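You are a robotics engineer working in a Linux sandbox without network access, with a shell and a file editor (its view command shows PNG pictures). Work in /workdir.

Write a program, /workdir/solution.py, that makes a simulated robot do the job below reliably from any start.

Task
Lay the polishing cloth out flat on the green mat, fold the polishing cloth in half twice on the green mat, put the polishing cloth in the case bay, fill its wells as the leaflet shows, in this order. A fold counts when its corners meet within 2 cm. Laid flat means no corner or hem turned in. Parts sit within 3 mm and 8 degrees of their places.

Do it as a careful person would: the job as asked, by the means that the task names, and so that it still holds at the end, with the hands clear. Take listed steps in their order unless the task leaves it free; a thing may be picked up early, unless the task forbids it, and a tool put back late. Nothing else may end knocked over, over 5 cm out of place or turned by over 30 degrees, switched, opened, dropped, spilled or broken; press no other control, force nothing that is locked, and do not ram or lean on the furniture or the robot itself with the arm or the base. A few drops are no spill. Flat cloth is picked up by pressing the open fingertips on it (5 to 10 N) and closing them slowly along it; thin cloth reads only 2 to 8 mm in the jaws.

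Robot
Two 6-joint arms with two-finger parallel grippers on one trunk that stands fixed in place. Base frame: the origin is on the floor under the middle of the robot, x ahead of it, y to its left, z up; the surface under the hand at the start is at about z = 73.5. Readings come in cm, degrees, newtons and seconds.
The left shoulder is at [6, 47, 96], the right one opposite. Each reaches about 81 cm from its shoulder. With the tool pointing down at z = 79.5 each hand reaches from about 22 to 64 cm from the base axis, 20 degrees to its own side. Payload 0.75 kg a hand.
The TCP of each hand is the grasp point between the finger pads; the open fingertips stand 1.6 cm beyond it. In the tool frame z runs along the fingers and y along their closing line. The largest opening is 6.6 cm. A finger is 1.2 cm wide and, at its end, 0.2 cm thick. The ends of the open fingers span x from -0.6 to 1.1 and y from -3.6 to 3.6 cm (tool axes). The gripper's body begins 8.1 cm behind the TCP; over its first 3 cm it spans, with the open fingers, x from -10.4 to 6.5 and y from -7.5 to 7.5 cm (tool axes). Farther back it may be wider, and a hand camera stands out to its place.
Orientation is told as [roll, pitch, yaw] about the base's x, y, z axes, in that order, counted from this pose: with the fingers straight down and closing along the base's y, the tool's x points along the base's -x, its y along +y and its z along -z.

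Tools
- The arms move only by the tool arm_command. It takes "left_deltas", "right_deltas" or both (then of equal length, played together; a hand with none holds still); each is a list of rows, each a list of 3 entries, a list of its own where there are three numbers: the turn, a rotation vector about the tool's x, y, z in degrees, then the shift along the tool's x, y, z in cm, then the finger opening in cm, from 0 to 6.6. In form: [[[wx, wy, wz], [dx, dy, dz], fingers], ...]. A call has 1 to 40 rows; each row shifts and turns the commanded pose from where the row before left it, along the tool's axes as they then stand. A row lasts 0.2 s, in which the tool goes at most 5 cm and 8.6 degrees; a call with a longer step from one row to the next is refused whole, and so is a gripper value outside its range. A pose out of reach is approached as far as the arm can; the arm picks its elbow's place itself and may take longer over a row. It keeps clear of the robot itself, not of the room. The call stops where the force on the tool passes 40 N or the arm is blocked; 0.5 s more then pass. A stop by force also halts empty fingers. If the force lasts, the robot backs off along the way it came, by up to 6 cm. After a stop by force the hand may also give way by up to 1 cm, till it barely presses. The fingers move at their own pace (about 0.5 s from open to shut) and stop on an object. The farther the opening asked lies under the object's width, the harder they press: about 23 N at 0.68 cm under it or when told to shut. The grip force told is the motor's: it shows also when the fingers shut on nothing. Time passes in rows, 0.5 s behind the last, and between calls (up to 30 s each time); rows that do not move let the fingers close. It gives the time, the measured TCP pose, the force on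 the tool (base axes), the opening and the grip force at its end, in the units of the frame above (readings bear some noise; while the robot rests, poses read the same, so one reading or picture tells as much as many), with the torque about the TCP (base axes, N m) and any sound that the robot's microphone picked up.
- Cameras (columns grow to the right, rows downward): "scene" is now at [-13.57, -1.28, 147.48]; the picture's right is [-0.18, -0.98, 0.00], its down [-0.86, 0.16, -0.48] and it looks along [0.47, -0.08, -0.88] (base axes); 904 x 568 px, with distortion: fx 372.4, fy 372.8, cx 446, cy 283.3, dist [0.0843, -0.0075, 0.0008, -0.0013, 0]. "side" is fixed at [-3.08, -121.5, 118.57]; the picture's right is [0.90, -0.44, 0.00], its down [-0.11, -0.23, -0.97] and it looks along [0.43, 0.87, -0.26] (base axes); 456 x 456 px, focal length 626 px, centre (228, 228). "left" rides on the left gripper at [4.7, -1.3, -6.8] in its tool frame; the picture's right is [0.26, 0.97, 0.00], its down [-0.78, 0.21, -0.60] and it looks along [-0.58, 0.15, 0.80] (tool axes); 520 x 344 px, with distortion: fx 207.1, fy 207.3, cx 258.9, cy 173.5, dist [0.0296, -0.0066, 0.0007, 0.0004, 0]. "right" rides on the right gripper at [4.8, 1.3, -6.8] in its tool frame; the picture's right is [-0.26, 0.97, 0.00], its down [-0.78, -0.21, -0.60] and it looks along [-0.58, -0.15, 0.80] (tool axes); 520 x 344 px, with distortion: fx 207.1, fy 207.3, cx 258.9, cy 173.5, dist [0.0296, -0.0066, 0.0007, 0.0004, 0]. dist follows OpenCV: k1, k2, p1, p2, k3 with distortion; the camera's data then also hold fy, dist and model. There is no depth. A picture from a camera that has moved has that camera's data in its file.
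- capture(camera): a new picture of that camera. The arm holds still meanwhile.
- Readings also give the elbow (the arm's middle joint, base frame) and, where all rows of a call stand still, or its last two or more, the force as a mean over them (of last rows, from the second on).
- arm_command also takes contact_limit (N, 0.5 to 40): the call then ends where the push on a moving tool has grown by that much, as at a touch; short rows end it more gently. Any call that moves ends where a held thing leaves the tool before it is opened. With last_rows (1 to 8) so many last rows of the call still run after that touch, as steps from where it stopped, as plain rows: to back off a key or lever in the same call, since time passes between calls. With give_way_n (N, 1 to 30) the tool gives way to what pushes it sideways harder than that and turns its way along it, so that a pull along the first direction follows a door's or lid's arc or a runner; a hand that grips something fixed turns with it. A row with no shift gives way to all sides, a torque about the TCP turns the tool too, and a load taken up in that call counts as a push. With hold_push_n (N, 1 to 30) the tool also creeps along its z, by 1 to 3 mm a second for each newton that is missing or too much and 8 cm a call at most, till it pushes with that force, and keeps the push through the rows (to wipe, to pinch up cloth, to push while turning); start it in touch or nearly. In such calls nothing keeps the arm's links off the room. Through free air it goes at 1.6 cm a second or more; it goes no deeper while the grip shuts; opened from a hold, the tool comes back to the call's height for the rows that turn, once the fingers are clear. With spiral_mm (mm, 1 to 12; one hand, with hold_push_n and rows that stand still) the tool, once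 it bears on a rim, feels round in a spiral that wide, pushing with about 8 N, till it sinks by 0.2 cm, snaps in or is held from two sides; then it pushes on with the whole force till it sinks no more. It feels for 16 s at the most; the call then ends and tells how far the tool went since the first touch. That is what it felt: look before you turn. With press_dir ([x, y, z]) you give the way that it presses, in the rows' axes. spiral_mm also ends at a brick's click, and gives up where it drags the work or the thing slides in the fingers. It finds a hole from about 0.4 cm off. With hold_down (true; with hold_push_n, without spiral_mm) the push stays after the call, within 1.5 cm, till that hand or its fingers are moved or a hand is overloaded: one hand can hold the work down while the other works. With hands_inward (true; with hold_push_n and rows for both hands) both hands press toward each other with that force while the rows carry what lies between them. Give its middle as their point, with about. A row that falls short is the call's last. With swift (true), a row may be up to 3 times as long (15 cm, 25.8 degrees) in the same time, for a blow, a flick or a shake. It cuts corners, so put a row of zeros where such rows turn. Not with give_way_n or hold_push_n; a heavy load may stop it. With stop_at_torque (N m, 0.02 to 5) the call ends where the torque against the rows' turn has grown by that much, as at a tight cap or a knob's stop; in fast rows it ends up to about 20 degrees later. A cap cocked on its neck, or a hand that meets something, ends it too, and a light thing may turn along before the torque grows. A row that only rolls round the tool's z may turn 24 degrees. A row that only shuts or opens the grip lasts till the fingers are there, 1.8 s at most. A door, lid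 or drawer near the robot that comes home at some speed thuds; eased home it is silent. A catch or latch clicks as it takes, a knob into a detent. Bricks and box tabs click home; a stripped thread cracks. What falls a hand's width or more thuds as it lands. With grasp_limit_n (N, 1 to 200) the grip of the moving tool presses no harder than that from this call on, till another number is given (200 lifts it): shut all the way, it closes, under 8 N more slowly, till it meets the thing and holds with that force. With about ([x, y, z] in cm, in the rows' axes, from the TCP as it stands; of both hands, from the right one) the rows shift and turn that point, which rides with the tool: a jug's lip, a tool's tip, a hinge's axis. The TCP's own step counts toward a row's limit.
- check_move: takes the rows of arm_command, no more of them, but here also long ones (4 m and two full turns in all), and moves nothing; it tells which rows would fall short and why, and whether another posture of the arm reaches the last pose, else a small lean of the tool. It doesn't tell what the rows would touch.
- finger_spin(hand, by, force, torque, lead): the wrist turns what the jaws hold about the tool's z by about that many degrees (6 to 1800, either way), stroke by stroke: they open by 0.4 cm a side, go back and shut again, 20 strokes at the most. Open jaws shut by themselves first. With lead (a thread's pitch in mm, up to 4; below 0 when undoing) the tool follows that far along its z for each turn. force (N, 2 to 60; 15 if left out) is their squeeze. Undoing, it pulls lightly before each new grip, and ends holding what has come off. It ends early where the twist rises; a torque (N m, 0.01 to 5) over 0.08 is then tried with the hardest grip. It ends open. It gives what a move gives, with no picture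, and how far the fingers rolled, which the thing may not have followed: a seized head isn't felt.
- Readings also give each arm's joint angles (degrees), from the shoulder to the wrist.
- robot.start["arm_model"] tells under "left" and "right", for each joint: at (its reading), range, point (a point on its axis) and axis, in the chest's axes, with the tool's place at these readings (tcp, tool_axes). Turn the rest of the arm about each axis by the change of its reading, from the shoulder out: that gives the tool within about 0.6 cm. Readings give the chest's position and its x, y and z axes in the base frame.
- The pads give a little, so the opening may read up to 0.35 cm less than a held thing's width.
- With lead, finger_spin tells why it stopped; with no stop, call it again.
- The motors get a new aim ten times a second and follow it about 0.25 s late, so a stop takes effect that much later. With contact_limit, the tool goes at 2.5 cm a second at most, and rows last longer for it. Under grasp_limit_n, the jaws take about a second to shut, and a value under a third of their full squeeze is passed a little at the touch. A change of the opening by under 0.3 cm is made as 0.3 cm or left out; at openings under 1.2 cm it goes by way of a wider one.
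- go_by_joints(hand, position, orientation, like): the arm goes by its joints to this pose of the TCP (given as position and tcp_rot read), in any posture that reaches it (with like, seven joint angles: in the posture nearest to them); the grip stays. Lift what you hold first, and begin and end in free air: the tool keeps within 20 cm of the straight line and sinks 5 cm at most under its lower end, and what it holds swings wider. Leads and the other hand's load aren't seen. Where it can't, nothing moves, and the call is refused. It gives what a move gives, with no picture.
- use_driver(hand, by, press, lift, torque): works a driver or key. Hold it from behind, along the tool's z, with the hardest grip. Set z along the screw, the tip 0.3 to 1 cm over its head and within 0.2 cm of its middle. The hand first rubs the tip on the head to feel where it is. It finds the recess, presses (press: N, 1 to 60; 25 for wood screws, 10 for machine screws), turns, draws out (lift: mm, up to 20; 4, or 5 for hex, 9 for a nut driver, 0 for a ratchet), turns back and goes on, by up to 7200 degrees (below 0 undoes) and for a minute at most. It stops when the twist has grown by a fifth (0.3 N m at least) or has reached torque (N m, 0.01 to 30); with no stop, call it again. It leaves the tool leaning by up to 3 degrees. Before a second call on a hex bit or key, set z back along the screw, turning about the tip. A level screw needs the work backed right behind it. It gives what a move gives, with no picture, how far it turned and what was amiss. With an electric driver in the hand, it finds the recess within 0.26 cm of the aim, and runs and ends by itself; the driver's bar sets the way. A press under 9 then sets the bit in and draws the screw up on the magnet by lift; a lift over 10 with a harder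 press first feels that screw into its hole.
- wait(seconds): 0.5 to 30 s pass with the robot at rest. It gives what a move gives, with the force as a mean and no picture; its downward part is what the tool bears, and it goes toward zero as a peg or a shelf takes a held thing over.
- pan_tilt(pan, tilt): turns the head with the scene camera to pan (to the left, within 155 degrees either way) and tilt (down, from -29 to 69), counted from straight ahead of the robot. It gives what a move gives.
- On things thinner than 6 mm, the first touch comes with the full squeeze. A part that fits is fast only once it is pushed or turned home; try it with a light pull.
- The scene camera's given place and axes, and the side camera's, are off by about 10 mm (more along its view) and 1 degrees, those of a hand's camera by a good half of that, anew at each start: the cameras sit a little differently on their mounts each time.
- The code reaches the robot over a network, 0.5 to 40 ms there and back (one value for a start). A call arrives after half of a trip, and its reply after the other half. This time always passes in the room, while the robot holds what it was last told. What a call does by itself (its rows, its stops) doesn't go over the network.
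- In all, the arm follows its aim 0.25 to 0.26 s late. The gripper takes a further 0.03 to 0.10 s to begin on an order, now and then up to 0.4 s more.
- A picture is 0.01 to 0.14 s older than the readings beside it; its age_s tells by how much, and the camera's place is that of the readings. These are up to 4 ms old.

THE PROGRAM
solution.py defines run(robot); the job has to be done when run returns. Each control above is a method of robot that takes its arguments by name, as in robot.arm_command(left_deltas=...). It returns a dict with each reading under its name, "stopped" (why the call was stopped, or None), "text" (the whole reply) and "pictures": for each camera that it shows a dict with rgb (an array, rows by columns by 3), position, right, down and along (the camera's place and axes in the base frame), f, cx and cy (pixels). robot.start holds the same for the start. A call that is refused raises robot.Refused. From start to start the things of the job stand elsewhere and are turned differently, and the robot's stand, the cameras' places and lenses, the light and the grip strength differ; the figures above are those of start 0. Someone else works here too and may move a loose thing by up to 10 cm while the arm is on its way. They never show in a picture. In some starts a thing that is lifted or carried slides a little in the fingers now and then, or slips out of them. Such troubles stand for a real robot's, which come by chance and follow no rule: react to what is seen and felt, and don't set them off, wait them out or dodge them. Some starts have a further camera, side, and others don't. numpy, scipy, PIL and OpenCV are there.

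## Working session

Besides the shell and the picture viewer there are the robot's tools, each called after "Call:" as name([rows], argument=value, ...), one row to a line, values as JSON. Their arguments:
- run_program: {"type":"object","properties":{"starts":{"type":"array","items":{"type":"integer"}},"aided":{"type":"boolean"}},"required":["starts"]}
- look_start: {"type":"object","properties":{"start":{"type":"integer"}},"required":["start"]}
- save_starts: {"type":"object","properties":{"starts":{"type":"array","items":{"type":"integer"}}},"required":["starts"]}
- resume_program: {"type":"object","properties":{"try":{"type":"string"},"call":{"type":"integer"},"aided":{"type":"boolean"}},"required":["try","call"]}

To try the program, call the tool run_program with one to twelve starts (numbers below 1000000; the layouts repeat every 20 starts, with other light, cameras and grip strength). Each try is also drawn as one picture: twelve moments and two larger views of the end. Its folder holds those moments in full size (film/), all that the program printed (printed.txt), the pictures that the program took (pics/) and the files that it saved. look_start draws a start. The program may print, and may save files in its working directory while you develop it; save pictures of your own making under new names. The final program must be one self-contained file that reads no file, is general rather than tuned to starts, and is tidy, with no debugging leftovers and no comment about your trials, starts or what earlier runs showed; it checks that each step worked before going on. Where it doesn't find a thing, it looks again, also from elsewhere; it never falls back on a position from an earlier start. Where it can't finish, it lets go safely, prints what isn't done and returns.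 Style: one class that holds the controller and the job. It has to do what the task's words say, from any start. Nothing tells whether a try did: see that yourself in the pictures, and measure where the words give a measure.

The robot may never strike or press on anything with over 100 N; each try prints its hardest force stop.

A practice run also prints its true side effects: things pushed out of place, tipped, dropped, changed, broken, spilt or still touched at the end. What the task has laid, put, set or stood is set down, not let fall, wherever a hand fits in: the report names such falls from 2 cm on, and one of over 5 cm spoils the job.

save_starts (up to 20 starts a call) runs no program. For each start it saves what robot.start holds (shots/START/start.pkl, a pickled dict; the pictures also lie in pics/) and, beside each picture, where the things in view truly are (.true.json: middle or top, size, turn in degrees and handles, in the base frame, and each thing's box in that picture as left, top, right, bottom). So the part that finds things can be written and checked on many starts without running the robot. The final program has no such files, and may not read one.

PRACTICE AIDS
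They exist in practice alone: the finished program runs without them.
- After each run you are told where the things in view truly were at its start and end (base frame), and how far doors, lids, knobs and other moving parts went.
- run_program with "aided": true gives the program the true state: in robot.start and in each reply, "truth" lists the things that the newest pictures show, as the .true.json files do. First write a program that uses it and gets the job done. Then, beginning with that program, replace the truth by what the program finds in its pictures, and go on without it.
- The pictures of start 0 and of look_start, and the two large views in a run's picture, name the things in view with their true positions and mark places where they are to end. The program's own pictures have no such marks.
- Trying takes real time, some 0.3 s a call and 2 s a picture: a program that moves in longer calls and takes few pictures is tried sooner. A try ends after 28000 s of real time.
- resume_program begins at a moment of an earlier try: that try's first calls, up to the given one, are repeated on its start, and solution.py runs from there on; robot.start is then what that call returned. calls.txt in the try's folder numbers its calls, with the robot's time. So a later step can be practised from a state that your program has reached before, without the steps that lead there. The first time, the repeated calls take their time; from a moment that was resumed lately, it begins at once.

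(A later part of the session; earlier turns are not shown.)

```bash
cd /workdir; cat src/40_cloth_hand.py src/45_flat.py
```

```text
    # ----------------------------------------------------- handling the cloth

    def surface(self, point):
        return MAT_Z if np.abs((point - self.mat) @ self.mat_axes)[:2].max() < MAT / 2 else TABLE_Z

    def corner_spot(self, hand, corner, inset, skew=0):
        """Where and how to pinch a corner with level fingertips, best across its middle line; or None."""
        point = corner["tip"] + toward(corner["yaw"]) * inset
        point = at_height(point, self.surface(point))
        x, y, _ = (corner["tip"] - self.mat) @ self.mat_axes
        if x < 0.7 - TABLE_EDGE or y > TABLE_END - 0.7:
            return None
        out = self.bearing(hand, point)
        options = []
        for change in range(-180, 180, 10):
            yaw = corner["yaw"] + skew + change
            if abs(wrap(yaw - out)) > 130:
                continue
            way = np.sign(np.cos(np.radians(yaw - out)))
            for lean in range(0, 39 if way > 0 else 31, 2):
                if self.reaches(hand, point - UP * 1.2, tool_axes(yaw, lean * way)):
                    if self.clearance(point, tool_axes(yaw, lean * way)) > 0.8:
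                        options.append((lean / 2 + abs(wrap(change, 180)) + abs(wrap(yaw - out)) / 20, yaw, lean * way))
                    break
        return (point, tool_axes(*min(options)[1:])) if options else None

    def pressing_step(self, hand, point):
        """How far the command sinks for a few newtons more; the arm is softer farther out."""
        return np.clip(0.45 * (norm((point - self.shoulder[hand])[:2]) / 50) ** 2, 0.18, 0.45)

    def press(self, points, force, rise=9):
        """Sink the fingertips from just over {hand: point} till the force has risen and reads force, friction included."""
        free = {h: self.reading[h + "_ft_force"][2] for h in points}
        steps = {h: self.pressing_step(h, points[h]) for h in points}
        sunk = dict.fromkeys(points, 0)
        while steps:
            before, way = {h: self.pose(h)[0] - points[h] for h in steps}, {}
            for h, off in before.items():
                step = steps[h] * (1.6 if off[2] > 0.9 and self.reading[h + "_ft_force"][2] - free[h] < 5 else 1)
                sunk[h] += step
                way[h] = (self.aim(h)[0] - UP * step - at_height(off, 0) * 0.6 * (off[2] > 0.6), self.aim(h)[1], None)
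            self.play(self.route([way]))
            for h, off in before.items():
                read, height = self.reading[h + "_ft_force"][2], self.pose(h)[0][2] - points[h][2]
                stalled = off[2] - height < steps[h] / 2
                if read > max(force, free[h] + rise * (1 + 0.55 * (not stalled) + 0.8 * (height > 0.55))) or sunk[h] > 3.2:
                    del steps[h]

    def touch_down(self, spots, force=11):
        """Bring the fingertips down on {hand: (point, axes)} and press them on."""
        sinking, free = dict(spots), None
        for height in (3.2, 2.4, 1.8, 1.3):
            self.steer({h: (point + UP * height, axes) for h, (point, axes) in sinking.items()})
            free = free or {h: self.reading[h + "_ft_force"][2] for h in spots}
            sinking = {h: spot for h, spot in sinking.items() if self.reading[h + "_ft_force"][2] - free[h] < 16}
            if not sinking:
                return
        self.press({h: point for h, (point, _) in sinking.items()}, force)

    def slide(self, goals):
        """Slide the pressing fingertips over the table to {hand: point}."""
        starts = {h: (self.pose(h)[0], *self.aim(h)) for h in goals}
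        ways = {h: at_height(goals[h] - starts[h][0], 0) for h in goals}
        log = []
        for _ in range(30):
            rests = {h: at_height(goals[h] - self.pose(h)[0], 0) for h in goals}
            rests = {h: rest for h, rest in rests.items() if rest @ unit(ways[h]) > 0.15}
            log.append("/".join("%.1f,%.0f" % (norm(rest), self.reading[h + "_ft_force"][2]) for h, rest in rests.items()))
            if not rests:
                break
            most = max(map(norm, rests.values()))
            share, way = np.clip(0.7, 0.3 / most, 3 / most), {}
            for h, rest in rests.items():
                start, aimed, axes = starts[h]
                gone = at_height(self.pose(h)[0] - start, 0)
                drift = gone - unit(ways[h]) * (gone @ unit(ways[h]))
                point = at_height(self.aim(h)[0] + rest * share - drift * 0.5, self.pose(h)[0][2] + aimed[2] - start[2])
                way[h] = (point, axes, None)
            if not self.play(self.route([way], 1)):
                break
        self.trace("slid " + " ".join(log), goals)

    def lift_off(self, *hands):
        """Take the sideways push off the pressing fingertips, then lift them."""
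        ends = {h: (self.pose(h)[0], *self.aim(h)) for h in hands}
        self.play(self.route([{h: (at_height(end, aimed[2]), axes, None) for h, (end, aimed, axes) in ends.items()},
                              {h: (end + UP * 3.5, axes, None) for h, (end, _, axes) in ends.items()}], 0.9))

    def peek(self, tag):
        pass

    def holds_all(self):
        return all(map(self.holds, HANDS))

    def correct_touch(self, spots, tolerance):
        """Set pressing fingertips down anew where they have missed {hand: (point, axes)}."""
        for _ in range(2):
            misses = {h: at_height(spots[h][0] - self.pose(h)[0], 0) for h in spots}
            aims = {h: self.aim(h) for h in spots if norm(misses[h]) > tolerance}
            self.trace("miss %s" % [m[:2].round(2) for m in misses.values()], [])
            if not aims:
                return
            self.play(self.route([{h: (point + misses[h] * share + UP * lift, axes, None) for h, (point, axes) in aims.items()}
                                  for share, lift in ((0, 2.6), (1, 2.6), (1, 0))], 0.7))

    def pinch(self, spots, force, tolerance=0.6):
        """Press the open fingers on {hand: (point, axes)}, shut them and lift a little; True if all hold."""
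        self.touch_down(spots, force)
        self.correct_touch(spots, tolerance)
        light = {h: point for h, (point, _) in spots.items() if self.reading[h + "_ft_force"][2] < force - 1}
        self.press(light, force, 0)
        self.trace("down off %s" % [(self.pose(h)[0] - spots[h][0]).round(2) for h in spots], spots)
        self.peek("down")
        if any(norm(self.pose(h)[0] - spots[h][0]) > 3.5 for h in spots):
            self.lift_off(*spots)
            return False
        eased = {h: (self.aim(h)[0] + UP * 0.6 * self.pressing_step(h, spots[h][0]), self.aim(h)[1], 0) for h in spots}
        if not self.play(self.route([eased, eased])):
            self.press({h: point for h, (point, _) in spots.items()}, force)
            self.grip({h: [0, 0] for h in spots})
        self.play(self.route([{h: (point + UP * 2.6, axes, 0) for h, (point, axes) in spots.items()}], 0.8))
        self.grip({h: [0] for h in spots})
        self.trace("pinch", spots)
        self.peek("up")
        return all(map(self.holds, spots))

    def corner_spots(self, corners, inset, skew=0):
        """Spots for pinching {hand: corner} with the grippers clear of each other, or None."""
        spots = {h: self.corner_spot(h, corner, inset, skew) for h, corner in corners.items()}
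        if None in spots.values():
            return None
        return spots if self.hands_apart(*(spots.get(h, self.pose(h)) for h in HANDS)) > 2 else None

    def take_corners(self, corners, inset=INSET):
        """Pinch {hand: corner} and lift them a little; False if one cannot be had.

        Close to its tip a pinch takes all layers of a corner, farther in only the top one.
        """
        self.tried = self.tried[-6:] + [c["tip"] for c in corners.values()]
        doubts = {h: self.own_doubt(corners[h]) for h in corners}
        for more, skew in ((0, 0), (0.3, 0), (0.5, 40), (0.8, -40)):
            spots = self.corner_spots(corners, inset + more, skew)
            if spots is None:
                return False
            self.approach({h: (point + UP * 4.5, axes) for h, (point, axes) in spots.items()}, OPEN)
            corners = {h: self.corner_from_hand(h, corners[h]) for h in corners}
            if None in corners.values():
                return False
            spots = self.corner_spots(corners, inset + more, skew) or spots
            for h in spots:
                self.grip_turn[h] = yaw_of(spots[h][1]) - corners[h]["yaw"]
                self.grip_doubt[h] = min(self.own_doubt(corners[h]), doubts[h])
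            self.approach({h: (point + UP * 4, axes) for h, (point, axes) in spots.items()}, 4.6 + 2 * more)
            if self.pinch(spots, 12.5):
                return True
            corners = {h: corners[h] for h in corners if not self.holds(h)}
        return False

    def held_station(self, hand, point, inward, least=0):
        """The station at which the held corner's middle line points inward, as far as the wrist turns."""
        yaw, out = self.station(hand)[1], self.bearing(hand, point)
        return point, np.clip(yaw + wrap(inward + self.grip_turn[hand] - yaw), out - 140, out + 140), least

    def let_go(self, *hands, opening=5.5, back=0):
        """Open the fingers, draw them back along themselves and lift them off the cloth."""
        self.let_go_at = [(self.pose(h)[0], self.grip_doubt[h]) for h in hands if self.holds(h)]
        self.grip({h: np.minimum([2, 4, 5.5, 5.5], opening) for h in hands})
        aims = {h: self.aim(h) for h in hands}
        self.play(self.route([{h: (point - axes[:, 2] * back + UP * z, axes, None) for h, (point, axes) in aims.items()}
                              for z in (0, 6 - back)], 1.7))

    def put_down(self):
        """Lower whatever the hands still hold of the cloth onto the mat, and let go."""
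        holding = list(filter(self.holds, HANDS))
        if any(p[2] > MAT_Z + 6 or p[0] < self.mat[0] - TABLE_EDGE + 2 for p, _ in map(self.pose, holding)):
            holding = holding[:1]
            self.grip({OTHER[holding[0]]: [3, OPEN, OPEN]})
            self.park(OTHER[holding[0]])
            self.drag(holding[0], True)
        if holding:
            self.play(self.route([{h: (at_height(self.aim(h)[0], MAT_Z + 0.5), self.aim(h)[1], None) for h in holding}], 1.5))
            self.let_go(*holding)

    def hand_gap(self):
        return norm(self.pose("left")[0] - self.pose("right")[0])

    def draw_taut(self, stations_at, span, most, lag):
        """Part the hands till the cloth between them holds them back by lag; gives the span that it allows."""
        while span < most and self.carry([stations_at(span)], 1) and span - self.hand_gap() < lag and self.holds_all():
            span += 0.7 if span - self.hand_gap() > lag - 0.7 or 26 < span < 33 else 1.3
        return self.hand_gap() - 0.3

    def trace(self, tag, hands):
        pass

    # ----------------------------------------------------- laying it out flat

    def laying_line(self):
        """The y at which to lay the cloth, and the x up to which the hands then reach its far corners."""
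        def rated(y):
            spot = self.corner_spot("right", {"tip": vec(self.mat[0] - 15.5, y - 15.5, MAT_Z), "yaw": 45}, INSET)
            x = self.farthest_hem(y)
            return (abs(y - self.mat[1]) + 4 * max(0, self.mat[0] + 12.5 - x)
                    + (20 if spot is None else abs(wrap(yaw_of(spot[1]) - 45, 180)) / 10)), y, x

        self.line = self.line or min(map(rated, self.mat[1] + np.arange(-2.4, 2.5, 0.8)))[1:]
        return self.line

    def farthest_hem(self, y):
        """The x up to which both hands can stroke out the far corners of a cloth whose middle is at y."""
        for x in self.mat[0] + np.arange(13, -2, -0.5):
            points = {h: vec(x - 0.9, y + SIDE[h] * (CLOTH / 2 - 0.9), MAT_Z) for h in HANDS}
            if all(self.sliding_axes(h, point, point) is not None for h, point in points.items()):
                break
        return x

    def square_corners(self, sight):
        """The corners of a cloth that lies about square: far left, near left, near right, far right."""
        return [self.box_corner(sight, way) for way in (45, 135, 225, 315)]

    def is_flat(self, sight, lenience=0):
        corners = self.square_corners(sight)
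        tips = np.array([c["tip"] for c in corners])
        hems = norm(tips - np.roll(tips, 1, 0))
        self.trace("flat? area %.0f hems %s angles %s blunt %s over %.1f" % (sight["area"], hems.round(1), np.round([c["angle"] for c in corners]), np.round([c["blunt"] for c in corners], 1), self.overhang(sight)), [])
        return (sight["area"] > 862 - 15 * lenience and hems.min() > 28.5 - lenience / 2
                and all(60 < c["angle"] < 105 and c["blunt"] < 0.8 for c in corners)
                and self.overhang(sight) < 0.6 + lenience and abs(wrap(heading(tips[0] - tips[1]))) < 15)

    def is_nearly_flat(self, sight, pulled):
        """Whether pulling the far corners would do: they lie a little short, or the whole cloth lies too near."""
        corners = self.square_corners(sight)
        tips = np.array([c["tip"] for c in corners])
        hanging = tips[:, 0] < self.mat[0] - TABLE_EDGE + 1.5
        if hanging.any() and sight["area"] > max(600, 0.74 * np.prod(sight["sides"])):
            return True
        return (sight["area"] > (0.85 * np.prod(sight["sides"]) if hanging.any() else 740)
                and norm(tips - np.roll(tips, 1, 0))[[0, 2]].min() > 24.5
                and tips[[0, 3], 0].min() > min(self.mat[0] + 3.5, self.laying_line()[1] - 5)
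                and all(hanging[i] or self.corner_doubt(corners[i]) < 1.5 for i in (1, 2))
                and all(self.own_doubt(c) < 2.5 and not (pulled and c["angle"] > 105) for c in corners[::3]))

    def held_doubts(self, corner):
        """The doubts with which this corner was taken, if a hand has just let go of it."""
        return [doubt for point, doubt in self.let_go_at if norm((corner["tip"] - point)[:2]) < 3.2]

    def tries_at(self, corner):
        return sum(norm(corner["tip"] - tip) < 1.5 for tip in self.tried)

    def own_doubt(self, corner):
        """Like corner_doubt, but a good corner stays trusted however the fingers have bent it."""
        return min([self.corner_doubt(corner), 4] + [max(doubt, 0.9) for doubt in self.held_doubts(corner)])

    def drawing_goal(self):
        return vec(np.clip(self.mat[0] - 13, 34, 39), np.clip(self.mat[1] - 12, -5, 4), MAT_Z)

    def drag(self, hand, lift):
        """Bring the held corner down at the drawing goal, so that the cloth trails behind it.

        With lift, the cloth is first hung up and taken out over the mat.
        """
        goal = self.drawing_goal()
        if lift:
            point, yaw, _ = self.station(hand)
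            run = self.on_mat(11, TABLE_END - 3) - goal if hand == "left" else vec(17, 14, 0)
            tops = [goal + UP * 36 + run * share for share in np.arange(1, 0, -0.1)]
            top = next((p for p in tops if self.leaning(hand, p + toward(45) * 2, yaw, 30) is not None), tops[-1])
            self.carry([{hand: (at_height(point, MAT_Z + 36), yaw, 0)}, {hand: (top, yaw, 30)}])
        back = heading(self.aim(hand)[0] - goal)
        self.carry([{hand: self.held_station(hand, at_height(goal + toward(back) * gap, z), back)}
                    for gap, z in ((6, MAT_Z + 3), (2.5, MAT_Z + 0.8), (0, MAT_Z + 0.3))])
        self.trace("dragged", [hand])

    def draw_out(self, sight):
        """Draw the cloth across the mat by one corner, which straightens the hems that meet there.

        Best is a corner that points at the goal from afar, since the rest then stays behind and opens out.
        """
        goal = self.drawing_goal()

        def must_lift(hand, corner):
            way = corner["tip"] - goal
            return hand == "right" or norm(way) < 12 or abs(wrap(heading(way) - corner["yaw"])) > 110

        def cost(option):
            hand, c = option
            place = 5 if must_lift(hand, c) else max(0, (c["tip"] - goal) @ vec(1, 0.8, 0) - 14) / 6
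            return min(self.corner_doubt(c), 4) + (hand == "right") + 3 * self.tries_at(c) + place

        options = [(h, c) for c in sight["corners"] for h in HANDS if self.corner_spot(h, c, INSET)]
        if options:
            hand, corner = min(options, key=cost)
            self.trace("draw out %s" % (corner["tip"] - self.mat), [])
            if self.take_corners({hand: corner}):
                self.drag(hand, must_lift(hand, corner))

    def hem_to_take(self, sight, wish, weight):
        """The two corners that look most like the ends of one hem: (cost, corners, way); or None.

        The way is 1 where the cloth lies ahead of that hem and -1 where behind; one against the wish costs weight.
        """
        options = []
        for left, right in permutations(sight["corners"], 2):
            hem = left["tip"] - right["tip"]
            if norm(hem) < 16 or abs(wrap(heading(hem) - 90)) > 75:
                continue
            line = right["tip"] + hem * np.linspace(0.1, 0.9, 9)[:, None]
            astray = norm(line[:, None] - sight["outline"]).min(1).max()
            way = -np.sign(np.cross(hem, sight["outline"].mean(0) - right["tip"])[2])
            cost = (sum(self.own_doubt(c) + 2 * self.tries_at(c) for c in (left, right)) + astray / 4
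                    + max((28.5 - norm(hem)) / 3, min((norm(hem) - 29.5) * 1.2, 5), 0) + weight * (way != wish)
                    + 1.5 * (not self.held_doubts(left) + self.held_doubts(right)))
            options.append((cost, {"left": left, "right": right}, way))
        options.sort(key=lambda option: option[0])
        return next((option for option in options if self.corner_spots(option[1], INSET)), None)

    def hem_stations(self, x, y, height, span, way, least=0):
        """Both hands on a hem that lies across at x, with the cloth toward way (1 ahead, -1 behind)."""
        return {h: self.held_station(h, vec(x, y + SIDE[h] * span / 2, MAT_Z + height), -SIDE[h] * (90 - 45 * way),
                                     least) for h in HANDS}

    def laying_path(self, span, way):
        """The stations that lay the cloth down from its hanging height, trailing toward way; or None.

        Trailing behind, it is let down beside the table and drawn up over the edge, which smooths it. Trailing
        ahead, it is swung out and drawn a long way, which unrolls whatever is turned under.
        """
        (y, farthest), height, x = self.laying_line(), CLOTH + 4 + 1.5 * way, self.mat[0]
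        far, brink = min(x + 10.5, farthest - 2), x - TABLE_EDGE - 4
        near = next(at for at in np.arange(brink + 6.5, x, 0.5)
                    if all(self.leaning(h, vec(at - 0.5, y + SIDE[h] * 14, MAT_Z + 1)) is not None for h in HANDS))
        for short in np.arange(0, 15, 0.5):
            if way < 0:
                steps = ((x - 14, height, 25), (brink, height, 10), (brink, 20, 0), (brink + 12, 10, 0),
                         (far - short - 9, 3.5, 0), (far - short + 0.3, 1.8, 0), (far - short, 0.3, 0))
            else:
                out = x + 15 - short
                steps = ((out - 12, height, 25), (out, height, 25), (out - 10, 26, 20), (near + 8, 10, 0),
                         (near + 2, 4, 0), (near, 1.2, 0))
            path = [self.hem_stations(at, y + max(0, span - CLOTH) / 2, z, span, way, lean) for at, z, lean in steps]
            if self.ways_along(path[:2], 1) and self.ways_along(path[-2:], 1) and self.ways_along(path, 2):
                return path
        return None

    def lay_out(self, corners, way):
        """Hang the cloth from two corners and lay it down trailing toward way; gives the way it was laid, or 0.

        Where they prove not to be the ends of a hem, it is drawn over the table's edge to bare true corners.
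        """
        path = self.take_corners(corners) and self.laying_path(CLOTH - 1, way)
        if not path:
            return 0
        x, y, height = (path[0]["left"][0] + path[0]["right"][0]) / 2 - UP * (MAT_Z - 0.5)
        lifted = {h: (point + UP * 4, yaw, lean) for h, (point, yaw, lean) in zip(HANDS, map(self.station, HANDS))}
        gap = min(self.hand_gap() - 0.5, 25.5)
        if not (self.carry([lifted, self.hem_stations(x, y, CLOTH - 7, min(gap, 24), way, 25)], 3.5)
                and self.carry([self.hem_stations(x, y, height, gap, way, 25)], 1.4)):
            return 0
        span = self.draw_taut(lambda span: self.hem_stations(x, y, height, span, way, 25), gap + 1, 44, 3.45 + 0.35 * way)
        self.trace("hang %.1f way %d" % (span, way), HANDS)
        way = way if 25 < span < 31.5 else -1
        path = self.holds_all() and self.laying_path(span + 0.8, way)
        legs = path and (((path[:3], 3), (path[3:], 2.2)) if way < 0 else ((path[:1], 1), (path[1:3], 4.6), (path[3:], 2.2)))
        if not (legs and all(self.carry(*leg) and self.holds_all() for leg in legs)):
            return 0
        self.trace("laid", HANDS)
        self.let_go(*HANDS, opening=3.6)
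        return way

    def sliding_axes(self, hand, start, end):
        """Tool axes with which the shut fingertips can stroke the mat from start to end; or None."""
        far = max(start, end, key=lambda p: norm(p - self.shoulder[hand])) - UP * 1.2
        out = self.bearing(hand, far)
        for change in sorted(range(-90, 91, 30), key=abs):
            leaning = [turn(toward(out - 90) * lean) @ tool_axes(out + change) for lean in range(0, 47, 3)]
            leaning = [axes for axes in leaning if self.reaches(hand, far, axes, 1.5)]
            axes = next((axes for margin in (4, 2.5, 1.5) for axes in leaning if self.reaches(hand, far, axes, margin)), None)
            if axes is not None and min(self.clearance(p, axes, 0) for p in (start, end)) > 0.8:
                return axes
        return None

    def corner_stroke(self, hand, corner, goal):
        """The stroke (start, axes, end) that brings a far corner to goal; None if there is none.

        Where the corner is out of reach, the fingertips push it ahead from a place farther back on the side hem.
        """
        for back, short in [(0, 0), (0, 0.4), (0, 0.8)] + [(back, 0.4) for back in np.arange(1.5, 16, 1.5)]:
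            inward = -135 * SIDE[hand]
            turned = np.clip(wrap(corner["yaw"] - inward), -5, 5) if back else wrap(corner["yaw"] - inward)
            start = at_height(corner["tip"] + toward(inward + turned) * 1.3 - toward(turned) * back, MAT_Z)
            end = goal + toward(inward) * 1.3 - vec(back + short, 0, 0)
            axes = self.sliding_axes(hand, start, end)
            if axes is not None:
                return start + UP * (0.1 + 0.49 * np.sin(np.radians(lean_of(axes)))), axes, end
        return None

    def pull_corners(self, sight):
        """Stroke the far corners out to where they belong, which draws the whole cloth onto the mat.

        Where that is out of reach, corners that have just been let go are first smoothed as far as the hands get.
        """
        far_left, near_left, near_right, far_right = self.square_corners(sight)
        corners, near = {"left": far_left, "right": far_right}, np.array([near_left["tip"], near_right["tip"]])
        middle = vec(np.clip(near[:, 0].max() + CLOTH + 0.2, self.mat[0] + 12.4, self.mat[0] + 17),
                     np.clip(near[:, 1].mean(), self.mat[1] - 2.4, self.mat[1] + 2), MAT_Z)
        if self.held_doubts(far_right) and self.laying_line()[1] < self.mat[0] + 12:
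            middle[:2] = self.laying_line()[::-1]
        self.let_go_at = []

        def strokes():
            plan = {h: self.corner_stroke(h, corners[h], middle + vec(0, SIDE[h] * (CLOTH / 2 + 0.1), 0)) for h in HANDS}
            return None if None in plan.values() else plan

        plan = strokes()
        if plan is None:
            return
        self.approach({h: (point + UP * 6, axes) for h, (point, axes, _) in plan.items()}, OPEN)
        corners = {h: self.corner_from_hand(h, corners[h]) for h in HANDS}
        plan = None if None in corners.values() else strokes()
        if plan is None:
            return
        self.trace("strokes %s" % [((p - self.mat)[:2].round(1), (e - self.mat)[:2].round(1)) for p, _, e in plan.values()], [])
        self.approach({h: (point + UP * 4.5, axes) for h, (point, axes, _) in plan.items()}, 0)
        self.touch_down({h: plan[h][:2] for h in HANDS})
        self.correct_touch({h: plan[h][:2] for h in HANDS}, 0.45)
        self.slide({h: plan[h][2] for h in HANDS})
        self.lift_off(*HANDS)

    def unfold(self, sight):
        """Hang a folded cloth up by the top layer of its open corner, and draw it out."""
        if self.take_corners({"left": self.box_corner(sight, self.fold_heading + 135)}, 3.2):
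            self.drag("left", True)
        self.put_down()

    def lay_flat(self):
        """Lay the cloth out till it is seen to lie flat on the mat; gives that sight, or None."""
        laid, pulls = 0, 0
        for attempt in range(60):
            sight = self.see_cloth()
            if sight is None or self.is_flat(sight, min(0.5 * (attempt // 8 + max(0, pulls - 1)), 1.5)):
                return sight
            if pulls < 3 and self.is_nearly_flat(sight, pulls):
                pulls += 1
                self.pull_corners(sight)
                continue
            hem = self.hem_to_take(sight, -laid or -1, 6 if laid else 2)
            self.trace("hem %s" % (hem and (round(hem[0], 1), hem[2]),), [])
            laid, pulls = 0, 0
            if hem and hem[0] < (13 if self.tried else 2.5):
                laid = self.lay_out(*hem[1:])
            else:
                self.draw_out(sight)
            self.put_down()
        return None
```

```bash
cd /workdir; cat src/50_fold.py src/90_job.py
```

```text
    # --------------------------------------------------------------- folding

    def level_spot(self, hand, point, yaw, least=0, skew=0, margin=2.4):
        """A pose on the mat with level fingertips, or None.

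        It leans along its yaw as the reach needs, and turns up to skew away from the shoulder where that helps.
        """
        options = []
        for change in np.arange(0, skew + 1, 10):
            turned = yaw + change * np.sign(wrap(self.bearing(hand, point) - yaw))
            for lean in range(least, 43, 2):
                spot = at_height(point, MAT_Z + 0.1 + 0.49 * np.sin(np.radians(lean))), tool_axes(turned, lean)
                if self.reaches(hand, spot[0] - UP * 1.2, spot[1], margin):
                    if self.clearance(*spot, 4.8) > 0.6:
                        options.append((lean + change, spot))
                    break
        return min(options, key=lambda option: option[0])[1] if options else None

    def look_placed(self, hand):
        """A hand's picture, with the arm's error learnt anew from the mat's edges in it."""
        camera = self.look(hand)
        change, seen = self.fit_camera(camera, self.mat_edges(), (12, 5, 2), vec(0.5, 0.5, 0.4, 1.5, 1.5, 1.5))
        if np.sort(seen.reshape(4, -1).sum(1))[1] >= 5:
            self.note_arm_error(hand, camera["read"], self.pose_behind(self.moved(camera, change)))
        return self.mounted(camera, self.true_pose(hand, *camera["read"]))

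    def edge_middle(self, camera, middle, inward):
        """The middle of a full-length edge of the cloth, as this camera shows it near middle; or None.

        What the edge lacks of its length lies in waves, most of them in its far half.
        """
        outline = self.cloth_outline(camera)
        if outline is None:
            return None
        along = np.cross(UP, inward)
        along *= np.sign(along[0])
        u, v = ((outline[0][outline[1]] - middle) @ axis for axis in (along, inward))
        near = v[(abs(u) < 3) & (abs(v) < 3)]
        if len(near) < 8:
            return None
        v = v - np.median(near)
        ends = [u[(abs(u - end * CLOTH / 2) < 3) & (v > 1.2) & (v < 4.5)] for end in (1, -1)]
        if min(len(end) for end in ends) < 6:
            return None
        far, close = (np.median(end) for end in ends)
        self.trace("edge %.2f" % (far - close), [])
        slack = max(0, CLOTH + 0.2 - (far - close))
        return middle + along * ((far + close) / 2 + slack * 0.3) + inward * np.median(near)

    def ridge_stations(self, centre, across, span, height, least=0):
        """Both hands facing each other on a ridge that runs from right to left with the heading across."""
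        return {h: self.held_station(h, at_height(centre + toward(across) * SIDE[h] * span / 2, MAT_Z + height),
                                     across + 90 + 90 * SIDE[h], least) for h in HANDS}

    def edge_near(self, camera, point, inward):
        """The point moved along inward onto the cloth's edge, as this camera shows it; or None."""
        outline = self.cloth_outline(camera, point)
        if outline is None:
            return None
        u, v = ((outline[0][outline[1]] - point) @ axis for axis in (np.cross(UP, inward), inward))
        near = v[(abs(u) < 3) & (abs(v) < 2.5)]
        return point + inward * np.median(near) if len(near) >= 8 else None

    def ridge_path(self, end, across, span, way, least):
        """The stations that hang a doubled cloth up by its ridge, swing it out and lay it, the ridge at end."""
        return [self.ridge_stations(end - toward(way) * back, across, span, height, least)
                for back, height in ((13, 17), (19, 15.5), (11, 8.3), (5, 3.5), (0, 1.2))]

    def strip_spots(self, hem, fold, far):
        """Where to take the once folded cloth, with the hand far on the lower hem and the other one near the fold.

        Gives (effort, {hand: spot}); the effort is endless where the hands do not get there together.
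        """
        across, near = heading(hem - fold), OTHER[far]
        first = self.level_spot(far, hem - toward(across) * 0.1, across, 0, 0, 1.7)
        options = [(np.inf, None)]
        for skew in (0, 10, 20, 30, 45) if first else ():
            for least in range(18, 43, 4):
                second = self.level_spot(near, fold + toward(across) * 0.8, across - SIDE[near] * skew, least, 0, 1.7)
                apart = self.hands_apart(first, second) if second else 0
                if apart > 2:
                    effort = lean_of(first[1]) + skew + lean_of(second[1]) / 2 + 12 * max(0, 3 - apart) + 8 * (far == "right")
                    options.append((effort, {far: first, near: second}))
        return min(options, key=lambda option: option[0])

    def take_sides(self, sight):
        """Pinch the flat cloth at the middles of its side hems; True if both hold."""
        middles = {h: (self.box_corner(sight, 45 * SIDE[h])["tip"] + self.box_corner(sight, 135 * SIDE[h])["tip"]) / 2
                   for h in HANDS}
        inward = {h: unit(middles[OTHER[h]] - middles[h]) for h in HANDS}
        for force in (15, 17):
            self.approach({h: (p + UP * 14, self.leaning(h, p + UP * 14, heading(inward[h]))) for h, p in middles.items()}, OPEN)
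            spots = {}
            for h in middles:
                middle = self.edge_middle(self.look_placed(h), middles[h], inward[h])
                middle = middles[h] if middle is None else middle
                spots[h] = self.level_spot(h, middle + inward[h] * 1.2, heading(inward[h]) - 13, 0, 30)
                self.grip_turn[h] = 0
            if None in spots.values():
                return False
            self.approach({h: (point + UP * 4, axes) for h, (point, axes) in spots.items()}, 4.8)
            if self.pinch(spots, force):
                return True
            middles = {h: middles[h] for h in HANDS if not self.holds(h)}
        return False

    def fold_once(self, sight):
        """Lift the flat cloth by the middles of its side hems and lay it down doubled; True if it was laid."""
        if not self.take_sides(sight):
            return False
        left, right = (self.pose(h)[0] for h in HANDS)
        span, centre, across = self.hand_gap(), (left + right) / 2, left - right

        def path(end, span):
            stations = self.ridge_path(end, 90, span, 180, 20)
            return stations[:-1] + [self.ridge_stations(end, 90, span, 1.0)]

        def cost(end):
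            effort = min(self.strip_spots(end + vec(13.8, 0, 0), end - vec(1.4, 0, 0), h)[0] for h in HANDS)
            off = abs(end[1] - self.mat[1])
            return min(effort, 200) + off + max(0, off - 3) * 8 + 40 * max(0, 1 - self.room_along(path(end, span + 0.5)))

        end = min((vec(max(self.mat[0] - 16.6, 32), self.mat[1] + y, MAT_Z) for y in (-3.6, -3, -2, -1, 0, 1, 2, 3, 3.6)), key=cost)
        self.trace("strip at %s cost %.0f" % (end - self.mat, cost(end)), [])
        if not self.carry([self.ridge_stations(centre, heading(across), span, z) for z in (8, 17)] + path(end, span)[:1], 1.7):
            return False
        span = self.draw_taut(lambda span: path(end, span)[0], span, span + 6, 1.9)
        if not (self.holds_all() and self.carry(path(end, span)[1:], 3.5)):
            return False
        self.trace("laid", HANDS)
        self.let_go(*HANDS)
        return True

    def take_strip(self, sight):
        """Pinch the once folded cloth across its middle; gives the heading from its fold to its hems, or None.

        A pinch takes one layer only, so the upper hem is first stroked back to bare the lower one, on which it rides.
        """
        hem, fold = ((self.box_corner(sight, way)["tip"] + self.box_corner(sight, -way)["tip"]) / 2 for way in (45, 135))
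        across, far = unit(hem - fold), min(HANDS, key=lambda h: self.strip_spots(hem, fold, h)[0])
        near, spots = OTHER[far], self.strip_spots(hem, fold, far)[1]
        if spots is None:
            return None

        def hover(hand, height, back=0.0, aside=0.0, opening=None):
            point = spots[hand][0] + UP * height - across * back + np.cross(UP, across) * SIDE[hand] * aside
            return {hand: (point, spots[hand][1], opening)}

        self.approach({h: hover(h, 13, 5)[h][:2] for h in HANDS}, OPEN)
        for h in HANDS:
            self.look_placed(h)
        self.trace("far %s scene %s %s" % (far, hem - self.mat, fold - self.mat), [])
        self.play(self.route([{**hover(far, 4, 1.3, 0, 4.6), **hover(near, 7, 3, 11, 4.3)}], 3))
        self.touch_down({far: hover(far, 0, 1.3)[far][:2]})
        start = self.pose(far)[0]
        self.slide({far: start - across * 2.3})
        self.trace("slid %s" % (self.pose(far)[0] - start), [])
        self.lift_off(far)
        self.play(self.route([hover(far, 4, opening=4.3), hover(near, 4), {far: (None, None, None)}], 3))
        hem, fold = self.edge_near(self.look(far), hem, across), self.edge_near(self.look(near), fold, across)
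        if hem is None or fold is None:
            return None
        spots = self.strip_spots(hem, fold, far)[1] or spots
        self.trace("hem %s fold %s width %.2f" % (hem - self.mat, fold - self.mat, (hem - fold) @ across), [])
        return heading(across) if self.pinch(spots, 13, 0.2) else None

    def take_square(self, sight):
        """Pinch the twice folded cloth at both ends of its last fold; gives that fold's heading, or None."""
        ends = [self.box_corner(sight, self.fold_heading + way)["tip"] for way in (45, -45)]
        across = unit(ends[0] - ends[1])
        inward = np.cross(UP, across)
        ends = [ends[0] - across * 1.3 + inward * 0.7, ends[1] + across * 0.4 + inward * 0.7]
        far = min(HANDS, key=lambda h: self.strip_spots(*ends, h)[0])
        spots = self.strip_spots(*ends, far)[1]
        if spots is None:
            return None
        self.approach({h: (point + UP * 7 - across * 2, axes) for h, (point, axes) in spots.items()}, OPEN)
        edge = self.edge_near(self.look_placed(far), sum(ends) / 2 - inward * 0.7, inward)
        self.look_placed(OTHER[far])
        if edge is not None:
            spots = self.strip_spots(*(end + edge + inward * 0.7 - sum(ends) / 2 for end in ends), far)[1] or spots
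        self.approach({h: (point + UP * 4.5, axes) for h, (point, axes) in spots.items()}, 2.6)
        return heading(across) if self.pinch(spots, 15) else None

    def fold_again(self, sight):
        """Hang the cloth up by its second fold, made anew or already there, and lay it with that fold toward the case."""
        taken = self.take_strip(sight) if self.is_strip(sight) else self.take_square(sight)
        if taken is None:
            return False
        held = {h: self.aim(h) for h in HANDS}
        middle = (held["left"][0] + held["right"][0]) / 2
        self.trace("apart %.1f" % self.hands_apart(held["left"], held["right"]), HANDS)

        def poses(centre, across, z, wish=0):
            rotation, way = turn(UP * (across - taken)), {}
            for h, (point, axes) in held.items():
                point = at_height(centre, MAT_Z + z) + rotation @ at_height(point - middle, 0)
                rolls = sorted(range(-45, 46, 3), key=lambda roll: abs(roll - wish))
                rolled = (turn(toward(across) * roll) @ rotation @ axes for roll in rolls)
                way[h] = (point, next((axes for axes in rolled if self.reaches(h, point, axes, 1.7)), None), None)
            return way

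        def possible(ways):
            return all(all(way[h][1] is not None for h in HANDS) and self.hands_apart(*(way[h][:2] for h in HANDS)) > 1
                       for way in ways)

        def path(end, across):
            return [poses(end + toward(across + 90) * back, across, z, ROLL * share)
                    for back, z, share in ((13, 18.5, 0), (18, 16.5, 0), (10.5, 8.3, 0.5), (5, 3.5, 1), (0, 1.4, 1))]

        def cost(place):
            end, across = place
            square = np.array([end + toward(across) * side + toward(across + 90) * back for side in (-8, 8) for back in (-0.5, 15.2)])
            if np.abs((square - self.mat) @ self.mat_axes)[:, :2].max() > MAT / 2 - 0.2:
                return np.inf
            last = poses(end, across, 1.4, ROLL)
            if not possible([last]) or self.level_spot("right", end + toward(across + 90) * 1.5, across, 0, 10) is None:
                return np.inf
            room = min(self.clearance(*last[h][:2], 3) for h in HANDS)
            rolls = [rotvec(last[h][1] @ (turn(UP * (across - taken)) @ held[h][1]).T) @ toward(across) for h in HANDS]
            self.rolls = rolls
            return (abs(across) / 10 + (ROLL - min(rolls)) / 4
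                    - (end - self.mat) @ vec(0.4, 0.1, 0) + 40 * max(0, 1 - room))

        places = [(self.on_mat(x, y), across) for x in np.arange(-9, 1, 1.5) for y in range(-14, 3, 2) for across in (-15, 0, 15, 30, 45)]
        place = next((place for place in sorted(places, key=cost) if cost(place) < np.inf and possible(path(*place))), None)
        if place is None:
            return False
        ways, hung = path(*place), poses(middle, taken, 17.5)
        self.trace("R square at %s %d cost %.0f rolls %s" % (place[0] - self.mat, place[1], cost(place), np.round(self.rolls)), [])
        if not self.play(self.route([poses(middle, taken, 8), hung], 1.5)):
            return False
        self.across = taken
        self.peek('hung')
        if not (self.play(self.route(ways[:1], 2)) and self.holds_all() and self.play(self.route(ways[1:], 3))):
            return False
        for _ in range(2):
            self.steer({h: ways[-1][h][:2] for h in HANDS})
        self.across = place[1]
        self.trace("laid", HANDS)
        self.peek('laid')
        self.let_go(*HANDS, opening=2, back=2.5)
        self.fold_heading = place[1] - 90
        return True

    def stow_cloth(self, sight):
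        """Pinch the folded cloth's last fold and draw it over the case's rim into the bay."""
        if not (self.survey() and self.place_by_case()):
            return False
        hand, bay = "right", self.in_case(*BAY[:2])
        case_error = self.arm_errors[hand][-1]
        ends = [self.box_corner(sight, self.fold_heading + way)["tip"] for way in (45, -45)]
        middle, yaw = (ends[0] + ends[1]) / 2, heading(ends[0] - ends[1])
        inward = toward(yaw + 90)
        spot = self.level_spot(hand, middle + inward * 0.7, yaw, 0, 10)
        if spot is None:
            return False
        self.approach({hand: (middle + UP * 7, spot[1])}, OPEN)
        for bite in (2.0, 2.4, 2.8):
            middle = self.edge_near(self.look_placed(hand), middle, inward)
            spot = None if middle is None else self.level_spot(hand, middle + inward * (bite - 0.6) / 2, yaw, 0, 10)
            if spot is None:
                return False
            self.approach({hand: (spot[0] + UP * 4.5, spot[1])}, bite + 0.6)
            if self.pinch({hand: spot}, 15):
                break
            self.approach({hand: (middle + UP * 7, spot[1])}, OPEN)
        else:
            return False
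        self.grip_turn[hand] = yaw_of(spot[1]) - heading(inward)
        self.arm_errors[hand].append(case_error)
        tail, stations = middle + inward * 11, []
        for x, y, z in ((4.5, 14, 4.5), (3.5, 7, 4.5), (1.8, 0, 4.5), (1.2, -4, 3), (1, -6.8, 2)):
            point = at_height(bay + vec(x, y, 0), MAT_Z + z)
            while self.leaning(hand, point - UP, None) is None or lean_of(self.leaning(hand, point - UP, None)) > 40:
                point = point - toward(self.bearing(hand, point)) * 0.5
            tail = point + unit(at_height(tail - point, 0)) * 11
            stations.append({hand: self.held_station(hand, point, heading(tail - point))})
        if not self.carry(stations, 1.5):
            return False
        self.steer({hand: (point, self.aim(hand)[1])})
        self.trace("laid", [hand])
        self.let_go(hand, opening=3)
        return True

    # ---------------------------------------------------------------- the job

    @staticmethod
    def is_strip(sight):
        return 410 < sight["area"] < 464 and sight["sides"][0] < 16.3 and 28.5 < sight["sides"][1] < 31.2

    @staticmethod
    def is_square(sight, lenience=0):
        """Whether the twice folded cloth has the outline that it has only where its corners meet."""
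        return 212 - 4 * lenience < sight["area"] < 245 and sight["sides"][1] < 16.3 + 0.4 * lenience

    def cloth_in_bay(self):
        if not self.survey():
            return False
        bay = self.in_case(*BAY[:2], FLOOR_Z)
        outline = self.cloth_outline(self.look("scene"), bay, FLOOR_Z + 0.6)
        if outline is None:
            return False
        local = (outline[0] - bay) @ self.case_axes
        area = cv2.contourArea(local[:, :2].astype(np.float32))
        self.trace("R in bay: area %.0f from %s to %s" % (area, local.min(0)[:2], local.max(0)[:2]), [])
        return area > 120 and np.percentile(np.abs(local[:, :2]).max(1), 90) < 10.4

    def attempt(self, step, sight):
        """Do one step with the cloth, lay down what is still held and look at the outcome."""
        step(sight)
        self.put_down()
        return self.see_cloth()

    def do_cloth(self):
        """Lay the cloth flat, fold it twice and stow it; what goes wrong is tried again, if need be from the start."""
        for count in range(7):
            sight = self.lay_flat()
            if sight is None:
                return False
            self.done, self.fold_heading = [STEPS[0]], -90
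            sight = self.attempt(self.fold_once, sight)
            for _ in range(4):
                if sight and self.is_strip(sight):
                    sight = self.attempt(self.fold_again, sight)
            for _ in range(3):
                if sight and self.is_square(sight, count // 2):
                    self.done = STEPS[:2]
                    sight = self.attempt(self.stow_cloth, sight)
                    if self.cloth_in_bay():
                        self.done = STEPS[:3]
                        return True
            if sight and 0.75 * np.prod(sight["sides"]) < sight["area"] < 500:
                self.unfold(sight)
        return False

    def fill_well(self, name):
        for _ in range(4):
            if self.survey() and name in self.places and self.take_part(name) and self.insert_part(name):
                self.seated.append(name)
                return True
            if self.held:
                return False
        return False

    def work(self):
        self.park()
        if not (self.calibrate_head() and all(map(self.calibrate_arm, HANDS)) and self.survey()):
            return
        if not self.do_cloth():
            return
        for name in PARTS:
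            if not self.fill_well(name):
                return
```

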